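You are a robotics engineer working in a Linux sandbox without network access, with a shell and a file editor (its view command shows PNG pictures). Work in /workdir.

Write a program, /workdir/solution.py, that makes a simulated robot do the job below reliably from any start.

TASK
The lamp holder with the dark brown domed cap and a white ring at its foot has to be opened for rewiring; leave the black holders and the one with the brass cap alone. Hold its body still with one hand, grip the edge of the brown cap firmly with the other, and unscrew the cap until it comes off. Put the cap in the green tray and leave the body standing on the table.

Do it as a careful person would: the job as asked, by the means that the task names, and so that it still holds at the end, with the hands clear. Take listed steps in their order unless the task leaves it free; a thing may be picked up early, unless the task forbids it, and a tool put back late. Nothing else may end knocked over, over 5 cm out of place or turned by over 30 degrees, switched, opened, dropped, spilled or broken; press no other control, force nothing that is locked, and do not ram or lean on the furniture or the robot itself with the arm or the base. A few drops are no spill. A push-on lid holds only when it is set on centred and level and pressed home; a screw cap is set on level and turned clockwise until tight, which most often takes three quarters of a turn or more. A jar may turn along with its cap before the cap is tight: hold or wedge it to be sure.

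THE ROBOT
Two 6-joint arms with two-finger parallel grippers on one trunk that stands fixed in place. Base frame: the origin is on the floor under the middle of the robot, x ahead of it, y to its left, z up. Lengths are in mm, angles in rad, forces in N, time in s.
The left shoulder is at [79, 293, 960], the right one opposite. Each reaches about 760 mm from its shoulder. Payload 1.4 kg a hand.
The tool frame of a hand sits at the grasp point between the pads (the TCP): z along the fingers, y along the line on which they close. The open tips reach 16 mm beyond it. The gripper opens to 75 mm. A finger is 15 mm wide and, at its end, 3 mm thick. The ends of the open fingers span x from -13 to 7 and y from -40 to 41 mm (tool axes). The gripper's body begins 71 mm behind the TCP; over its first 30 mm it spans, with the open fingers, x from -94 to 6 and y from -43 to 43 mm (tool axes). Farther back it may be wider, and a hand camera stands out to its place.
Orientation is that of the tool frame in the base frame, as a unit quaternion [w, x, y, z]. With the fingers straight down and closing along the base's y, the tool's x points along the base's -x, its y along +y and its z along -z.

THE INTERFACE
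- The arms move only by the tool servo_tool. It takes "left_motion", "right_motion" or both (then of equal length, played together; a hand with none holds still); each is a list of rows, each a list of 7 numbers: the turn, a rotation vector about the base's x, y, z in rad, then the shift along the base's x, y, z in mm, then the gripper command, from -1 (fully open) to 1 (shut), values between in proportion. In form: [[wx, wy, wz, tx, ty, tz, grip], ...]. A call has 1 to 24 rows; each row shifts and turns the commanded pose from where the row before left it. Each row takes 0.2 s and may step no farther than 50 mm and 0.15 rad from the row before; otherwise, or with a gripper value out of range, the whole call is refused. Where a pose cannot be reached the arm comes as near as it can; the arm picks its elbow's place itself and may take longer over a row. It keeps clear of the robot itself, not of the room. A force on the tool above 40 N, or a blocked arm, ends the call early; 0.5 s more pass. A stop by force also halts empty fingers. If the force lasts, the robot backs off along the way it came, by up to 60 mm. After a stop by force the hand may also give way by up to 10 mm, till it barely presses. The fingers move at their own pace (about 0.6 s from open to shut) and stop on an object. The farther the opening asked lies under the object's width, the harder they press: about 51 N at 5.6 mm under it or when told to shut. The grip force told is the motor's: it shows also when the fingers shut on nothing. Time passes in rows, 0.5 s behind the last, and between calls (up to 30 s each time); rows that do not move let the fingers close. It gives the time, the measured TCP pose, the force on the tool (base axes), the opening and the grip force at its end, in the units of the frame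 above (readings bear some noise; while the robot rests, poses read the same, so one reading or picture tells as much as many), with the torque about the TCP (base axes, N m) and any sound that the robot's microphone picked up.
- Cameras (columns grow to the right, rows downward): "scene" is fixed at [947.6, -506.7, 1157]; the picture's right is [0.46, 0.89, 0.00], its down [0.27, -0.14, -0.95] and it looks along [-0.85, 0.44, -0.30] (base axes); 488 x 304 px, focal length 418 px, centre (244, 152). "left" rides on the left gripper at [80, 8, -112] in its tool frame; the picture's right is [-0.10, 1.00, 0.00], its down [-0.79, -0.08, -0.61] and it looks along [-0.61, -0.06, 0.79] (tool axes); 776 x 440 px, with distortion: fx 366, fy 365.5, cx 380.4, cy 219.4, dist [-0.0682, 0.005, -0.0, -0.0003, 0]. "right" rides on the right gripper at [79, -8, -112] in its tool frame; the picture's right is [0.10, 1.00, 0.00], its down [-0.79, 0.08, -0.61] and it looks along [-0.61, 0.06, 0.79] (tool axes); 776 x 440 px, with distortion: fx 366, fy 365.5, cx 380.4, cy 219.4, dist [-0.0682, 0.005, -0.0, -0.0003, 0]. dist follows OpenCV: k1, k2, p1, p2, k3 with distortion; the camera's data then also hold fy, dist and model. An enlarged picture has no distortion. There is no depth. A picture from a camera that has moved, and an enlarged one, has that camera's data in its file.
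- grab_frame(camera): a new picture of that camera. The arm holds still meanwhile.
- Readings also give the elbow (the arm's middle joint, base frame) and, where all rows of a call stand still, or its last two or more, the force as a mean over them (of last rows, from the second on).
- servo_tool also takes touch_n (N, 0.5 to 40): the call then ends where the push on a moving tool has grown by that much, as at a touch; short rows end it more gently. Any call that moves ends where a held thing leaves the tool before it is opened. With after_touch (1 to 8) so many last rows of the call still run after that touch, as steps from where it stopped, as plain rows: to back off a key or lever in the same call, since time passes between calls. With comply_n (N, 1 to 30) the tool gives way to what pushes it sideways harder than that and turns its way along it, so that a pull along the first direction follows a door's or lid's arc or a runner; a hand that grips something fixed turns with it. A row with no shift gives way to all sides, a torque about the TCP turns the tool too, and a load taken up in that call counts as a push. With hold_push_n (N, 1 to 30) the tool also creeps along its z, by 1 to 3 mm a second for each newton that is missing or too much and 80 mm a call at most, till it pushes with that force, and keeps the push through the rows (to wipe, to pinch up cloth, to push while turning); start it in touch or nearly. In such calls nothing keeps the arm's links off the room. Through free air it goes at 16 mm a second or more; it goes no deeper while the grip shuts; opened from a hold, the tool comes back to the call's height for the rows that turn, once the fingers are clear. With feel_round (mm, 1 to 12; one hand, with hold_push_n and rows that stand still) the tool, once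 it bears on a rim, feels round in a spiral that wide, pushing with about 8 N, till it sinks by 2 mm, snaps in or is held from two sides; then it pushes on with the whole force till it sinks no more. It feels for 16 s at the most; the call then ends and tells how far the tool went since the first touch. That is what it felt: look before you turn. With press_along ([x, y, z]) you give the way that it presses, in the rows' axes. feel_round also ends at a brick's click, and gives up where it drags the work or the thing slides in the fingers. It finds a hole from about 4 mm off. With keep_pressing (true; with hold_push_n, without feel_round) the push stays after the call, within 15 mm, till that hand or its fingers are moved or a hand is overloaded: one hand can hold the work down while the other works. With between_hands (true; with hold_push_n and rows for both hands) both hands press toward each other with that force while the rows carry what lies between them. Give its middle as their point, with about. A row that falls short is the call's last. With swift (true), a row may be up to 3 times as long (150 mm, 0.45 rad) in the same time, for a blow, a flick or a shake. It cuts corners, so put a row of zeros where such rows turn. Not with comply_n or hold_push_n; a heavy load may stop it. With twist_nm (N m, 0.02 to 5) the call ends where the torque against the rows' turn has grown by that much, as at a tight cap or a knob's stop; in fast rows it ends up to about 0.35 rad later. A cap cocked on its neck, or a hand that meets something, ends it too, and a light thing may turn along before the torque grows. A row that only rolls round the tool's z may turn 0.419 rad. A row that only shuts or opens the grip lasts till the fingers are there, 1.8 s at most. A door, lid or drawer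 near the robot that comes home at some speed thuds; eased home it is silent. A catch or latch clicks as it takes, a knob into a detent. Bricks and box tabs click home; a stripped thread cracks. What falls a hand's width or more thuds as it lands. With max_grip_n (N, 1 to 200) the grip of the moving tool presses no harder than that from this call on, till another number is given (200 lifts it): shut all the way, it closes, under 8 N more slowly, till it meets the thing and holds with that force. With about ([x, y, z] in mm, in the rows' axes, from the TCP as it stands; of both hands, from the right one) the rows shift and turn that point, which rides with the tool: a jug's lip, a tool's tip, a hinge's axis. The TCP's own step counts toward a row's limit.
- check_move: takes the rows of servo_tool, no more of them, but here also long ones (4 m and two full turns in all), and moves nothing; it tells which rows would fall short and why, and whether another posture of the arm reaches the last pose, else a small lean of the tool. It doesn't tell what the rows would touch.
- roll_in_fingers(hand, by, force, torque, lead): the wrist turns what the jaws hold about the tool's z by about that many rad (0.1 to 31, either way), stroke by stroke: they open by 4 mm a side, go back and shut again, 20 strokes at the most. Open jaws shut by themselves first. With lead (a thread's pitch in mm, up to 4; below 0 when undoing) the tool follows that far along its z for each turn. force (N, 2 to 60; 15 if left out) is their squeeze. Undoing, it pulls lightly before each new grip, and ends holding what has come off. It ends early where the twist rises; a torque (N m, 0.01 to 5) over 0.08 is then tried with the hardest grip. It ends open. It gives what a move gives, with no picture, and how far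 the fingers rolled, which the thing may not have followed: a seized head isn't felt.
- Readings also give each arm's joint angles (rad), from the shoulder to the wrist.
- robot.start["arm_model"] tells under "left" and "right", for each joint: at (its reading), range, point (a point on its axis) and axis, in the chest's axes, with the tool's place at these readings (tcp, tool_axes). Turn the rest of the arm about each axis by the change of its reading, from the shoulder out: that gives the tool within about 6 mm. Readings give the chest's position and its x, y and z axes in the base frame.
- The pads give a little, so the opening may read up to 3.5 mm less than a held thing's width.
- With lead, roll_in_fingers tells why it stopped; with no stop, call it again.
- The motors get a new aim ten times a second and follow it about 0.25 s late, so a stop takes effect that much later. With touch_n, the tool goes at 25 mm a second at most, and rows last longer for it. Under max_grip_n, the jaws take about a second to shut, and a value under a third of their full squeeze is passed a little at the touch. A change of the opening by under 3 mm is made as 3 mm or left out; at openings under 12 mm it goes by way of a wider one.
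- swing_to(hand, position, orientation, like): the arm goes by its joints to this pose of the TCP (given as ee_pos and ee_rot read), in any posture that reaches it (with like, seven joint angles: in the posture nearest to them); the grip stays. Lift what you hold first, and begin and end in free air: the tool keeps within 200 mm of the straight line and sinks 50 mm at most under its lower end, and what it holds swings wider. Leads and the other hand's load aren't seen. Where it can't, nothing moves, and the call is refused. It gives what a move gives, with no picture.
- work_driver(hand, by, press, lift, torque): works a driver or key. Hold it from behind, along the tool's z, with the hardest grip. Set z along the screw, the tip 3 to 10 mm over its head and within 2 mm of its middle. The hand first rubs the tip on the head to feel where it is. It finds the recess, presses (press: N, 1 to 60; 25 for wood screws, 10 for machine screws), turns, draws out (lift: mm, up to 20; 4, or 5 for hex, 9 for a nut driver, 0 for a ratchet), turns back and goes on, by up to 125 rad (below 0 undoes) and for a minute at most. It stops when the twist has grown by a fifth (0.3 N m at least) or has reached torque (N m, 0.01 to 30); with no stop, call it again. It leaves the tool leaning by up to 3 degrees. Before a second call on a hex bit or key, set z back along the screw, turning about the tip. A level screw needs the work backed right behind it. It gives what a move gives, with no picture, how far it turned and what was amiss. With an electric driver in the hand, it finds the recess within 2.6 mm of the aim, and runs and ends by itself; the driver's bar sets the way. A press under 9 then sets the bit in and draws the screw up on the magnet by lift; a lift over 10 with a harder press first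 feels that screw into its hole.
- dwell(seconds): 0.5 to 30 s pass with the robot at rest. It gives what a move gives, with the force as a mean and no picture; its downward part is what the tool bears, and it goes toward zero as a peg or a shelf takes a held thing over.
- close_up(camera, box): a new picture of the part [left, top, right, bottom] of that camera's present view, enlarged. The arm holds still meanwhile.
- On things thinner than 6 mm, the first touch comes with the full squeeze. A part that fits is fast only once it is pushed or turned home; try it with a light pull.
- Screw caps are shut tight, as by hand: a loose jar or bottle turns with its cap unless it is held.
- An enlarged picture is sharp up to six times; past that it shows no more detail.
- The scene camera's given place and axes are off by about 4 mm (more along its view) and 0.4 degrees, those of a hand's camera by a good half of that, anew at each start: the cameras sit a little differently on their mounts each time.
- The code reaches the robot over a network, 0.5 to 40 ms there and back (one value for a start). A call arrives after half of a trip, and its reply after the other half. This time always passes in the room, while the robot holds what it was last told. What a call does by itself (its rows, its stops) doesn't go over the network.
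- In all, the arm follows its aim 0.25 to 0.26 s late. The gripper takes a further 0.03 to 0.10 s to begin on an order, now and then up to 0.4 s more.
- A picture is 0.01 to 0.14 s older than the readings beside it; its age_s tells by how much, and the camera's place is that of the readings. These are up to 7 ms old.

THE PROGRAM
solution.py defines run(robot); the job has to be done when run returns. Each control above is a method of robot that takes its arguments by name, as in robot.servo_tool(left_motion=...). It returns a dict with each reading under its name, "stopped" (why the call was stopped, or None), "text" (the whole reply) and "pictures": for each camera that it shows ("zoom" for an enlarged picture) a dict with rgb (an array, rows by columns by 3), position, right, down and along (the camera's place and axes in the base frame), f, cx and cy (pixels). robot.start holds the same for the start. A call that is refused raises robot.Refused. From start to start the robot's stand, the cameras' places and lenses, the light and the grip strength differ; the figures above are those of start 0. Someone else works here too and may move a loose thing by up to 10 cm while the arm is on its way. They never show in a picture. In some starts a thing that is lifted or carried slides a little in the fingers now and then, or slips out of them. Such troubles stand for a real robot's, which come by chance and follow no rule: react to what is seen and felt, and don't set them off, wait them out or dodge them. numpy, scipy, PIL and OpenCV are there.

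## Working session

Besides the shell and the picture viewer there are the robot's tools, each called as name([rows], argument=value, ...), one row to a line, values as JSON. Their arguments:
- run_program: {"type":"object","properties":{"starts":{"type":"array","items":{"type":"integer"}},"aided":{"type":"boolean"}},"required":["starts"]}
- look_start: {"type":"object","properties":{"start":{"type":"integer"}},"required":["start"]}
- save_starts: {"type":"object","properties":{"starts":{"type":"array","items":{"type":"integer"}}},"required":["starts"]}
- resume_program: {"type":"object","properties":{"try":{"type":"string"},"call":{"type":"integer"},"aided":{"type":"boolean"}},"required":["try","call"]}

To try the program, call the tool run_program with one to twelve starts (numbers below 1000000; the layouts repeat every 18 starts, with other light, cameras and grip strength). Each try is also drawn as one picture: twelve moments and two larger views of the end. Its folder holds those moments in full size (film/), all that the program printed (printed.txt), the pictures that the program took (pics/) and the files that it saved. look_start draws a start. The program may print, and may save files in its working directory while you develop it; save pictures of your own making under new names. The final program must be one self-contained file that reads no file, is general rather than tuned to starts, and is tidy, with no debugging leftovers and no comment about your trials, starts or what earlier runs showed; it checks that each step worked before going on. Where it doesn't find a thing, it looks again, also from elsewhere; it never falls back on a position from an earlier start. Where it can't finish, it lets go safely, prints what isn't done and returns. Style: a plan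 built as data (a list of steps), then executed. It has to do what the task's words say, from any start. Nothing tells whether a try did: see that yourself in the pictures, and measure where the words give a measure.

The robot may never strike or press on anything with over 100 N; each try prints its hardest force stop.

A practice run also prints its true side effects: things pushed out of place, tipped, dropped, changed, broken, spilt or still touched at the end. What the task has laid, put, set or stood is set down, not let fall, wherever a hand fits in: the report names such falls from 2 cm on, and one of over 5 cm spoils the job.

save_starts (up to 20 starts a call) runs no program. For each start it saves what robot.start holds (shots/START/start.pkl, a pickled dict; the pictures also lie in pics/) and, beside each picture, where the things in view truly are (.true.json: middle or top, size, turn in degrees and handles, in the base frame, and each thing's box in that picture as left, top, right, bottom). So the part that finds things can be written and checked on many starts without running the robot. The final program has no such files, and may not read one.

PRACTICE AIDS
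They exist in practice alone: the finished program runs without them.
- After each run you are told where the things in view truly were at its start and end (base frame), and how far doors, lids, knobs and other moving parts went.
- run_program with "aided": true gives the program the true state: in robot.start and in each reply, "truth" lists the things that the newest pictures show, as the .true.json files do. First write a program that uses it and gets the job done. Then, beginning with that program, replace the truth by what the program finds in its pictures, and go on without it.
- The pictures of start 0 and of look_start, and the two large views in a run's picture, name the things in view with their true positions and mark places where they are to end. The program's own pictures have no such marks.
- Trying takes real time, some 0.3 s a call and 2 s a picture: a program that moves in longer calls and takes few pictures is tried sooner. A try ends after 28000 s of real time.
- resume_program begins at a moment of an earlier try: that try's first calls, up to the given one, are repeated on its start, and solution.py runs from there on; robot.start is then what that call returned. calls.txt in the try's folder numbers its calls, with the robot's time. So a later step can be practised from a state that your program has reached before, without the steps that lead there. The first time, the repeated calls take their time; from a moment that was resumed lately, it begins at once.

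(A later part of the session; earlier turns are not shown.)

View /workdir/pics/m0.png

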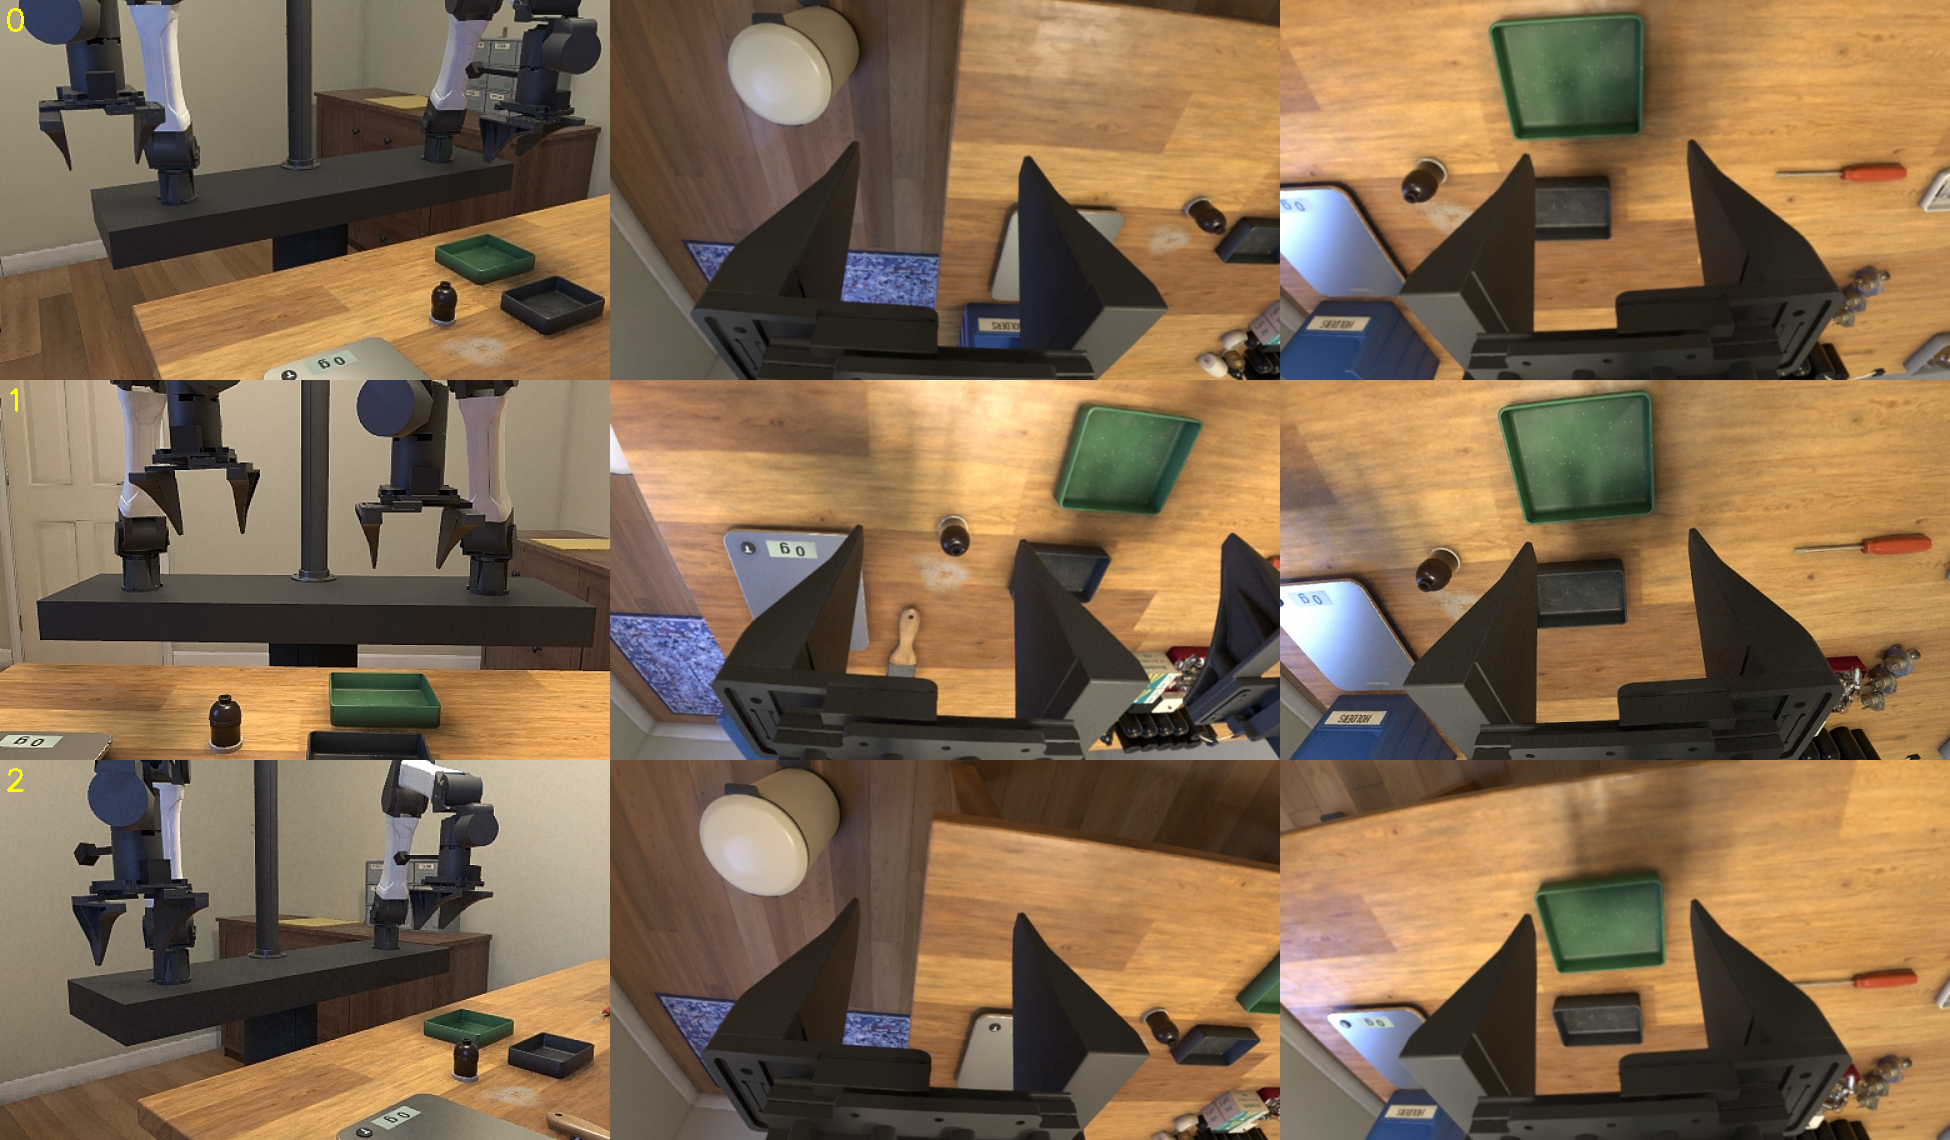

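View /workdir/pics/m3.png

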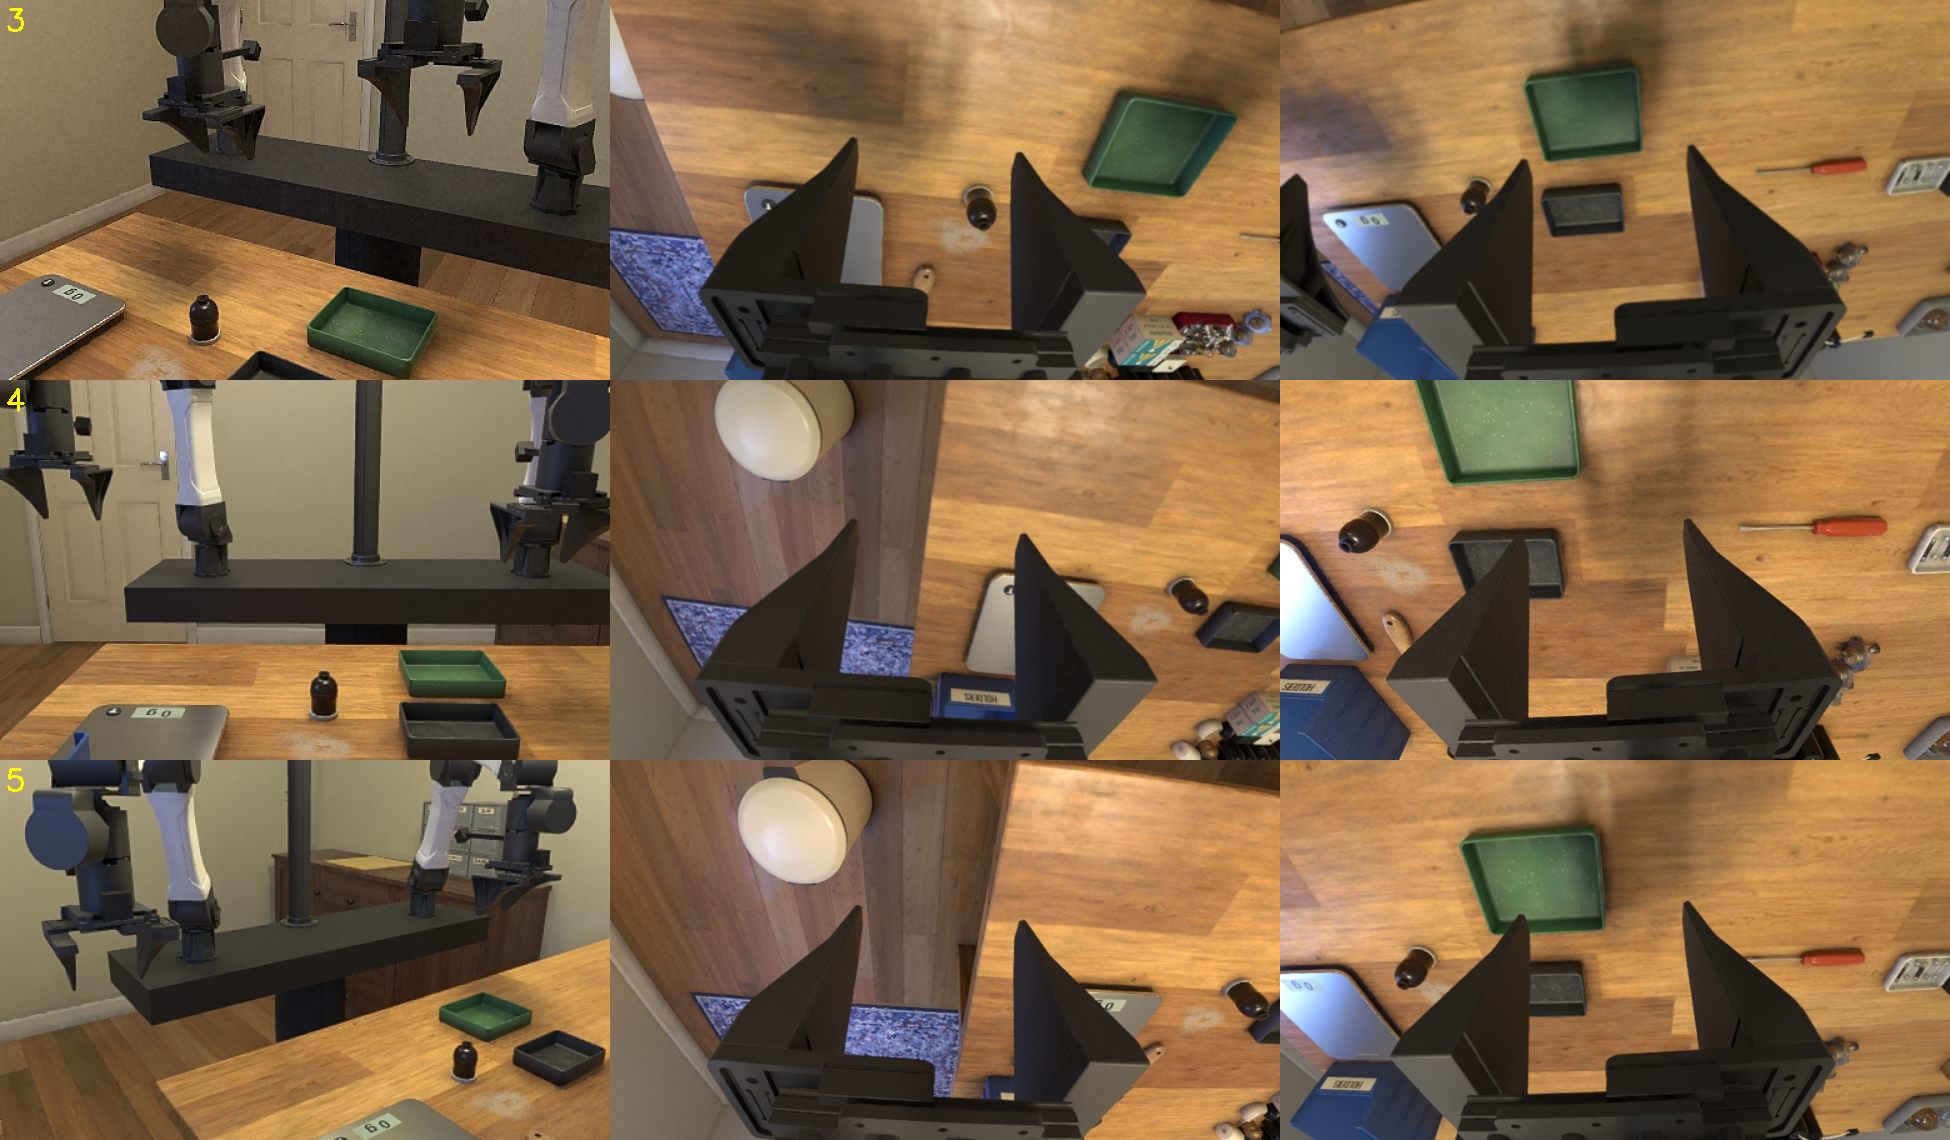

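View /workdir/pics/m9.png

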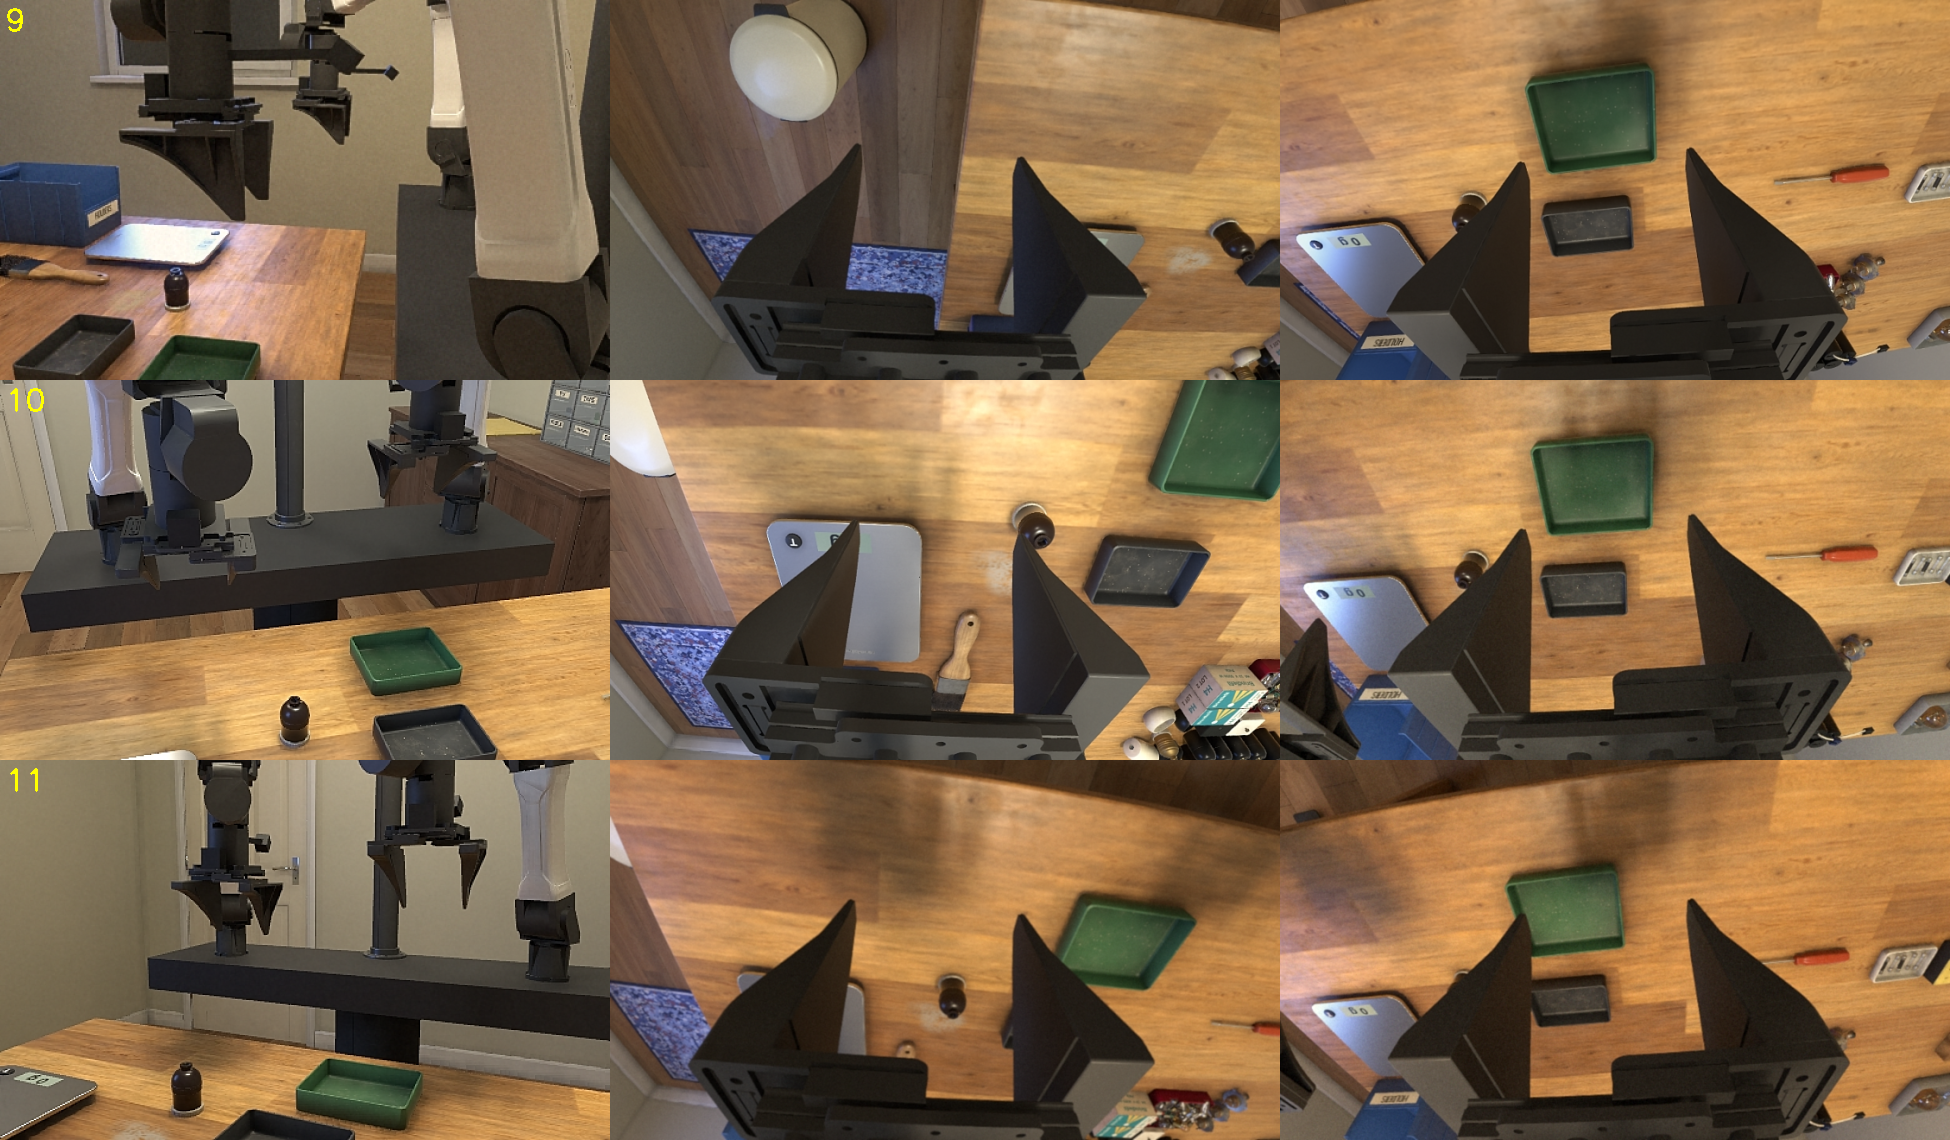

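View /workdir/pics/m15.png

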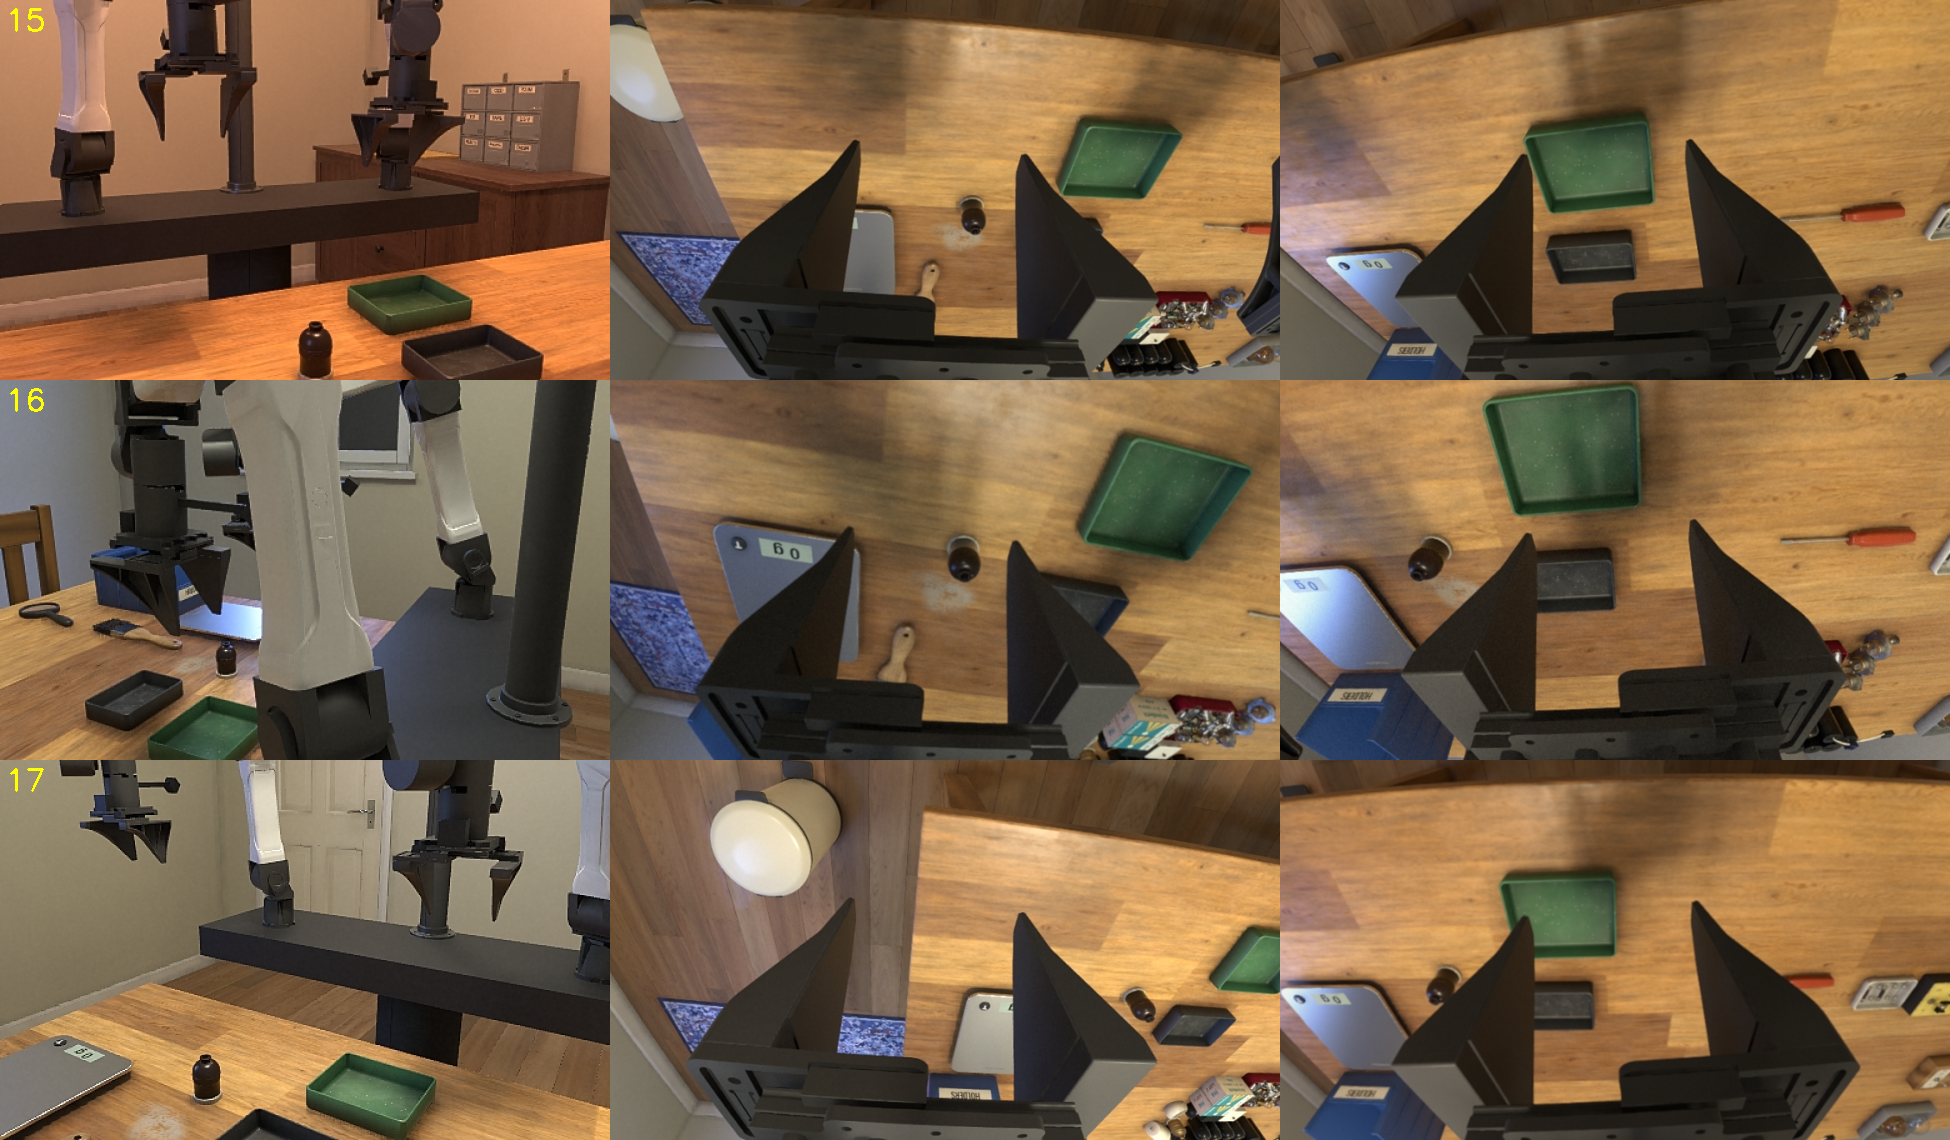

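```bash
cd /workdir; cat > solution.py <<'E'
import numpy as np, pickle
from scipy.spatial.transform import Rotation as Rot
def run(robot):
    s=robot.start
    print([k for k in s])
    print(s.get('truth'))
    p=s['pictures']['scene']
    def proj(p,X):
        d=np.array(X)-p['position']; z=d@p['along']
        return p['cx']+p['f']*(d@p['right'])/z, p['cy']+p['f']*(d@p['down'])/z
    u,v=proj(p,[420,-90,788])
    r=robot.close_up(camera='scene',box=[int(u-40),int(v-30),int(u+40),int(v+30)])
    print({k:(v if k!='pictures' else {c:{a:(b if a!='rgb' else b.shape) for a,b in q.items()} for c,q in v.items()}) for k,v in r.items()})
    u,v=proj(s['pictures']['right'],[420,-90,788])
    r=robot.close_up(camera='right',box=[int(u-60),int(v-50),int(u+60),int(v+50)])
    print({c:{a:(b if a!='rgb' else b.shape) for a,b in q.items()} for c,q in r['pictures'].items()})
    r=robot.close_up(camera='scene',box=[80,0,240,140])
    r=robot.servo_tool(right_motion=[[0,0,0.1309,5,0,-2,-1]]*12)
    print({k:(v if k!='pictures' else {c:{a:(b if a!='rgb' else b.shape) for a,b in q.items()} for c,q in v.items()}) for k,v in r.items()})
    r=robot.close_up(camera='scene',box=[60,0,280,180])
    r=robot.check_move(right_motion=[[0,0,0,0,300,0,-1]])
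    print(r)
E
```

```text
(no output)
```

run_program(starts=[1], aided=true)

```text
start 1: the program ran to its end; ended at 3 s after 6 calls; force stops 0; side effects: none; picture: runs/002_start1/film.png
truly, at the start (base frame, mm): brown lamp holder middle [420.0, -90.0, 780.0], turned 180.0 degrees; sorting tray middle [320.0, 90.0, 774.0], turned 180.0 degrees; brown lamp holder cap middle [420.0, -90.0, 805.0], turned 180.0 degrees; sorting tray middle [478.0, 60.0, 774.0], turned 179.0 degrees; kitchen scale tare button middle [452.0, -345.0, 779.0], slid to -0.0 (shut 0.0, open 2.0); kitchen scale middle [538.0, -290.0, 769.0], turned -90.0 degrees; screwdriver middle [445.0, 399.0, 768.0], turned 0.0 degrees; dusting brush middle [670.0, -150.0, 768.0], turned -6.0 degrees; bulb carton middle [686.0, 295.0, 785.0], turned 178.0 degrees
truly, at the end (base frame, mm): brown lamp holder middle [420.0, -90.0, 780.0], turned 180.0 degrees; brown lamp holder cap middle [420.0, -90.0, 805.0], turned 180.0 degrees; sorting tray middle [320.0, 90.0, 774.0], turned 180.0 degrees; sorting tray middle [478.0, 60.0, 774.0], turned 179.0 degrees; kitchen scale tare button middle [452.0, -345.0, 779.0], slid to -0.0 (shut 0.0, open 2.0); kitchen scale middle [538.0, -290.0, 769.0], turned -90.0 degrees; dusting brush middle [670.0, -150.0, 768.0], turned -6.0 degrees; screwdriver middle [445.0, 399.0, 768.0], turned 0.0 degrees; lot two bulb carton flap middle [685.0, 254.0, 783.0], turned to 0.0 degrees (shut 0.0, open 170.0)
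truly, parts that move: kitchen scale tare button slides from 0 (shut) to 2 (open) mm: -0 at the start, -0 to -0 on the way, -0 at the end; lot two bulb carton flap turns from 0 (shut) to 170 (open) degrees: 0 at the start, 0 to 0 on the way, 0 at the end
: [[452.0, -345.0, 781.0]], 'moves': 'slides', 'axis': [0.0, 0.0, -1.0], 'now': -0.0, 'shut_open': [0.0, 2.0]}, {'name': 'kitchen scale', 'centre': [538.0, -290.0, 769.0], 'size': [170.0, 220.0, 18.0], 'yaw': -90.0, 'tilt': 0, 'foot_top_z': [760.0, 778.0]}, {'name': 'dusting brush', 'centre': [670.0, -150.0, 768.0], 'size': [220.0, 51.0, 17.0], 'yaw': -6.0, 'tilt': 0, 'foot_top_z': [760.0, 777.0], 'handles': [[606.0, -144.0, 768.0]]}, {'name': 'screwdriver', 'centre': [445.0, 399.0, 768.0], 'size': [22.0, 19.0, 159.0], 'yaw': 0.0, 'tilt': 92, 'foot_top_z': [756.0, 780.0]}, {'name': 'bulb carton', 'centre': [686.0, 295.0, 785.0], 'size': [47.0, 83.0, 50.0], 'yaw': 178.0, 'tilt': 0, 'foot_top_z': [760.0, 810.0]}], 'pictures': {}}
{'stopped': None, 'text': 'right hand would fall short: row 1 (row 1: the arm would meet the other arm; short by 268.0 mm and 0.0 rad; no clear posture reaches the last pose from here)', 'right hand would fall short': 'row 1 (row 1: the arm would meet the other arm; short by 268.0 mm and 0.0 rad; no clear posture reaches the last pose from here)', 'truth': [{'name': 'brown lamp holder', 'centre': [420.0, -90.0, 780.0], 'size': [36.0, 36.0, 41.0], 'yaw': 180.0, 'tilt': 0, 'foot_top_z': [760.0, 801.0]}, {'name': 'brown lamp holder cap', 'centre': [420.0, -90.0, 805.0], 'size': [36.0, 36.0, 24.0], 'yaw': 180.0, 'tilt': 0, 'foot_top_z': [793.0, 817.0]}, {'name': 'sorting tray', 'centre': [320.0, 90.0, 774.0], 'size': [110.0, 130.0, 28.0], 'yaw': 180.0, 'tilt': 0, 'foot_top_z': [760.0, 788.0]}, {'name':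 'sorting tray', 'centre': [478.0, 60.0, 774.0], 'size': [84.0, 120.0, 28.0], 'yaw': 179.0, 'tilt': 0, 'foot_top_z': [760.0, 788.0]}, {'name': 'kitchen scale tare button', 'centre': [452.0, -345.0, 779.0], 'handles': [[452.0, -345.0, 781.0]], 'moves': 'slides', 'axis': [0.0, 0.0, -1.0], 'now': -0.0, 'shut_open': [0.0, 2.0]}, {'name': 'kitchen scale', 'centre': [538.0, -290.0, 769.0], 'size': [170.0, 220.0, 18.0], 'yaw': -90.0, 'tilt': 0, 'foot_top_z': [760.0, 778.0]}, {'name': 'dusting brush', 'centre': [670.0, -150.0, 768.0], 'size': [220.0, 51.0, 17.0], 'yaw': -6.0, 'tilt': 0, 'foot_top_z': [760.0, 777.0], 'handles': [[606.0, -144.0, 768.0]]}, {'name': 'screwdriver', 'centre': [445.0, 399.0, 768.0], 'size': [22.0, 19.0, 159.0], 'yaw': 0.0, 'tilt': 92, 'foot_top_z': [756.0, 780.0]}, {'name': 'bulb carton', 'centre': [686.0, 295.0, 785.0], 'size': [47.0, 83.0, 50.0], 'yaw': 178.0, 'tilt': 0, 'foot_top_z': [760.0, 810.0]}], 'pictures': {}}
```

```bash
cd /workdir; ls -R runs/002_start1; cat runs/002_start1/calls.txt; python3 - <<'E'
import re
t=open('runs/002_start1/printed.txt').read()
t=re.sub(r"'truth': \[.*?\}\], 'pic","'pic",t)
for l in t.split('\n'):
    if not l.startswith("[{'name"): print(l[:3000])
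E
```

```text
runs/002_start1:
calls.txt
film
film.png
pics
printed.txt
solution.py

runs/002_start1/film:
00_0s.png
01_0s.png
02_0s.png
03_0s.png
04_0s.png
05_0s.png
06_3s.png
07_3s.png
08_3s.png
09_3s.png
10_3s.png
11_3s.png

runs/002_start1/pics:
000_left.json
000_left.png
000_right.json
000_right.png
000_scene.json
000_scene.png
001_zoom.json
001_zoom.png
002_zoom.json
002_zoom.png
003_zoom.json
003_zoom.png
005_zoom.json
005_zoom.png
1 0.0 s close_up
2 0.1 s close_up
3 0.1 s close_up
4 3.0 s servo_tool
5 3.0 s close_up
6 3.0 s check_move
['stopped', 'text', 'time', 'left_ee_pos', 'left_ee_rot', 'left_ft_force', 'left_moment', 'left_opening', 'left_gripper_force', 'left_joint angles', 'left_elbow', 'right_ee_pos', 'right_ee_rot', 'right_ft_force', 'right_moment', 'right_opening', 'right_gripper_force', 'right_joint angles', 'right_elbow', 'chest position', 'chest axes', 'truth', 'pictures', 'arm_model']
{'stopped': None, 'text': '5.07 times; it has an f, cx and cy of its own', '5.07 times; it has an f, cx and cy of its own': '', 'pictures': {'zoom': {'position': array([ 938.6,   11.4, 1047.4]), 'right': array([-0.0229,  0.9997,  0.    ]), 'down': array([ 0.1797,  0.0041, -0.9837]), 'along': array([-0.9835, -0.0225, -0.1797]), 'f': 2115.9, 'cx': 583.5, 'cy': -456.0, 'age_s': 0.125, 'rgb': (304, 488, 3)}}}
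{'zoom': {'position': array([ 229. , -132.6, 1107.4]), 'right': array([-0.0986,  0.9951,  0.0078]), 'down': array([0.7889, 0.0734, 0.6101]), 'along': array([ 0.6066,  0.0663, -0.7922]), 'f': 1605.5, 'cx': 296.7, 'cy': 400.3, 'age_s': 0.126, 'rgb': (443, 776, 3)}}
{'stopped': None, 'text': "time: 3.0\nleft_ee_pos: [317.4, 107.5, 958.0]\nleft_ee_rot: [0.006, 0.002, 1.0, -0.003]\nleft_ft_force: [-0.7, 0.3, 0.6]\nleft_moment: [0.01, 0.0, 0.01]\nleft_opening: 75.0\nleft_gripper_force: 0.1\nleft_joint angles: [0.571, 0.318, 0.0, 1.539, 1.271, 1.573, 0.565]\nleft_elbow: [146.1, 244.9, 1211.1]\nright_ee_pos: [368.6, -124.6, 975.6]\nright_ee_rot: [0.0, -0.705, 0.709, 0.004]\nright_ft_force: [1.0, 1.1, 2.0]\nright_moment: [-0.05, 0.02, -0.01]\nright_opening: 75.0\nright_gripper_force: 0.0\nright_joint angles: [0.614, 0.419, 0.0, 1.333, 1.391, 1.564, -0.951]\nright_elbow: [164.0, -226.9, 1201.1]\nright joints allow a turn about the tool's z of: [3.142, -1.047]\nchest position: [-0.1, 0.2, 959.9]\nchest axes: [[1.0, 0.0, 0.0], [0.0, 1.0, 0.0], [0.0, 0.0, 1.0]]", 'time': 3.0, 'left_ee_pos': [317.4, 107.5, 958.0], 'left_ee_rot': [0.006, 0.002, 1.0, -0.003], 'left_ft_force': [-0.7, 0.3, 0.6], 'left_moment': [0.01, 0.0, 0.01], 'left_opening': 75.0, 'left_gripper_force': 0.1, 'left_joint angles': [0.571, 0.318, 0.0, 1.539, 1.271, 1.573, 0.565], 'left_elbow': [146.1, 244.9, 1211.1], 'right_ee_pos': [368.6, -124.6, 975.6], 'right_ee_rot': [0.0, -0.705, 0.709, 0.004], 'right_ft_force': [1.0, 1.1, 2.0], 'right_moment': [-0.05, 0.02, -0.01], 'right_opening': 75.0, 'right_gripper_force': 0.0, 'right_joint angles': [0.614, 0.419, 0.0, 1.333, 1.391, 1.564, -0.951], 'right_elbow': [164.0, -226.9, 1201.1], "right joints allow a turn about the tool's z of": [3.142, -1.047], 'chest position': [-0.1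, 0.2, 959.9], 'chest axes': [[1.0, 0.0, 0.0], [0.0, 1.0, 0.0], [0.0, 0.0, 1.0]], 'pictures': {}}
{'stopped': None, 'text': 'right hand would fall short: row 1 (row 1: the arm would meet the other arm; short by 268.0 mm and 0.0 rad; no clear posture reaches the last pose from here)', 'right hand would fall short': 'row 1 (row 1: the arm would meet the other arm; short by 268.0 mm and 0.0 rad; no clear posture reaches the last pose from here)', 'pictures': {}}
```

View /workdir/runs/002_start1/pics/001_zoom.png

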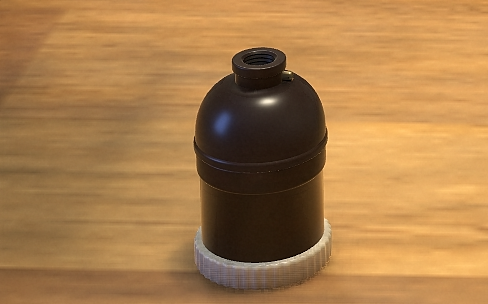

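View /workdir/runs/002_start1/pics/002_zoom.png

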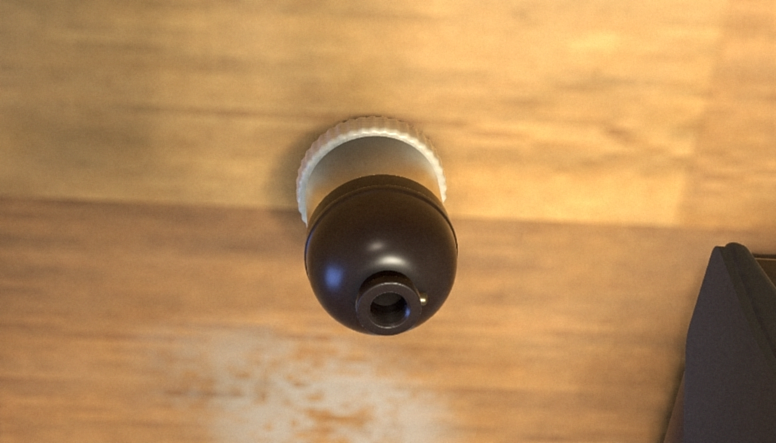

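View /workdir/runs/002_start1/pics/005_zoom.png

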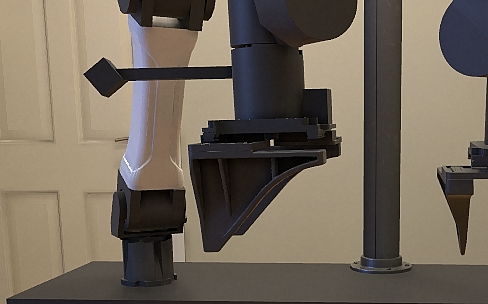

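View /workdir/runs/002_start1/film.png

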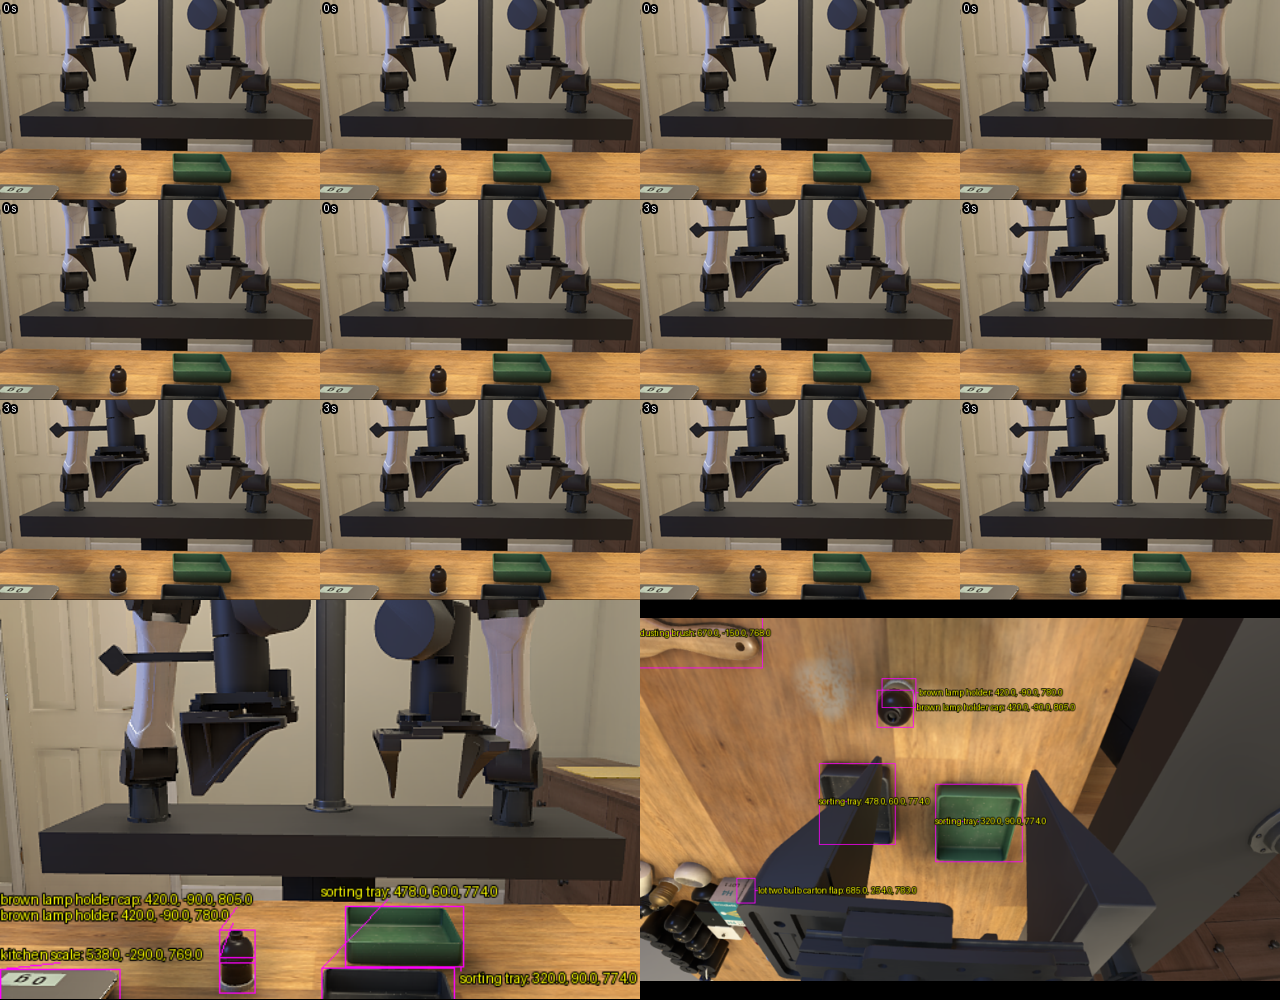

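```bash
cd /workdir; cat > t1.py <<'E'
import json,cv2,numpy as np
def load(p):
    c=json.load(open(p+'.json')); c={k:(np.array(v) if isinstance(v,list) else v) for k,v in c.items()}
    c['rgb']=cv2.imread(p+'.png')[:,:,::-1]; return c
def proj(p,X):
    d=np.array(X)-p['position']; z=d@p['along']
    return np.stack([p['cx']+p['f']*(d@p['right'])/z, p['cy']+p['f']*(d@p['down'])/z],-1)
if __name__=='__main__':
    c=load('runs/002_start1/pics/001_zoom')
    print(proj(c,[[420,-90,760],[420,-90,817],[420,-72,760],[420,-108,760]]))
    im=cv2.resize(c['rgb'][30:300,170:350,::-1],None,fx=4,fy=4,interpolation=cv2.INTER_CUBIC)
    im=(255*(im/255.)**0.6).astype(np.uint8)
    for y in range(30,300,10): cv2.putText(im,str(y),(0,(y-30)*4+4),0,0.4,(0,0,0),1); cv2.line(im,(28,(y-30)*4),(40,(y-30)*4),(0,0,0))
    for x in range(180,350,10): cv2.putText(im,str(x),((x-170)*4-10,12),0,0.35,(0,0,0),1); cv2.line(im,((x-170)*4,14),((x-170)*4,24),(0,0,0))
    c=load('runs/002_start1/pics/005_zoom')
    im2=cv2.resize(c['rgb'][:270,60:380,::-1],None,fx=4,fy=4,interpolation=cv2.INTER_CUBIC)
    im2=(255*(im2/255.)**0.6).astype(np.uint8)
    from scipy.spatial.transform import Rotation as Rot
    R=Rot.from_quat([-0.705,0.709,0.004,0.0]).as_matrix(); p=np.array([368.6,-124.6,975.6])
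    for x in range(-100,101,20):
        for z in range(-160,21,20):
            u=(proj(c,p+R@[x,0,z])-[60,0])*4
            cv2.circle(im2,(int(u[0]),int(u[1])),2 if (x or z) else 5,(0,255,255),-1)
    cv2.imwrite('pics/a.png',np.hstack([im,im2]))
E
python3 t1.py
```

```text
[[247.73840756 253.4911027 ]
 [241.52745987  52.35755792]
 [315.05764335 254.27805189]
 [180.51578936 252.70528296]]
```

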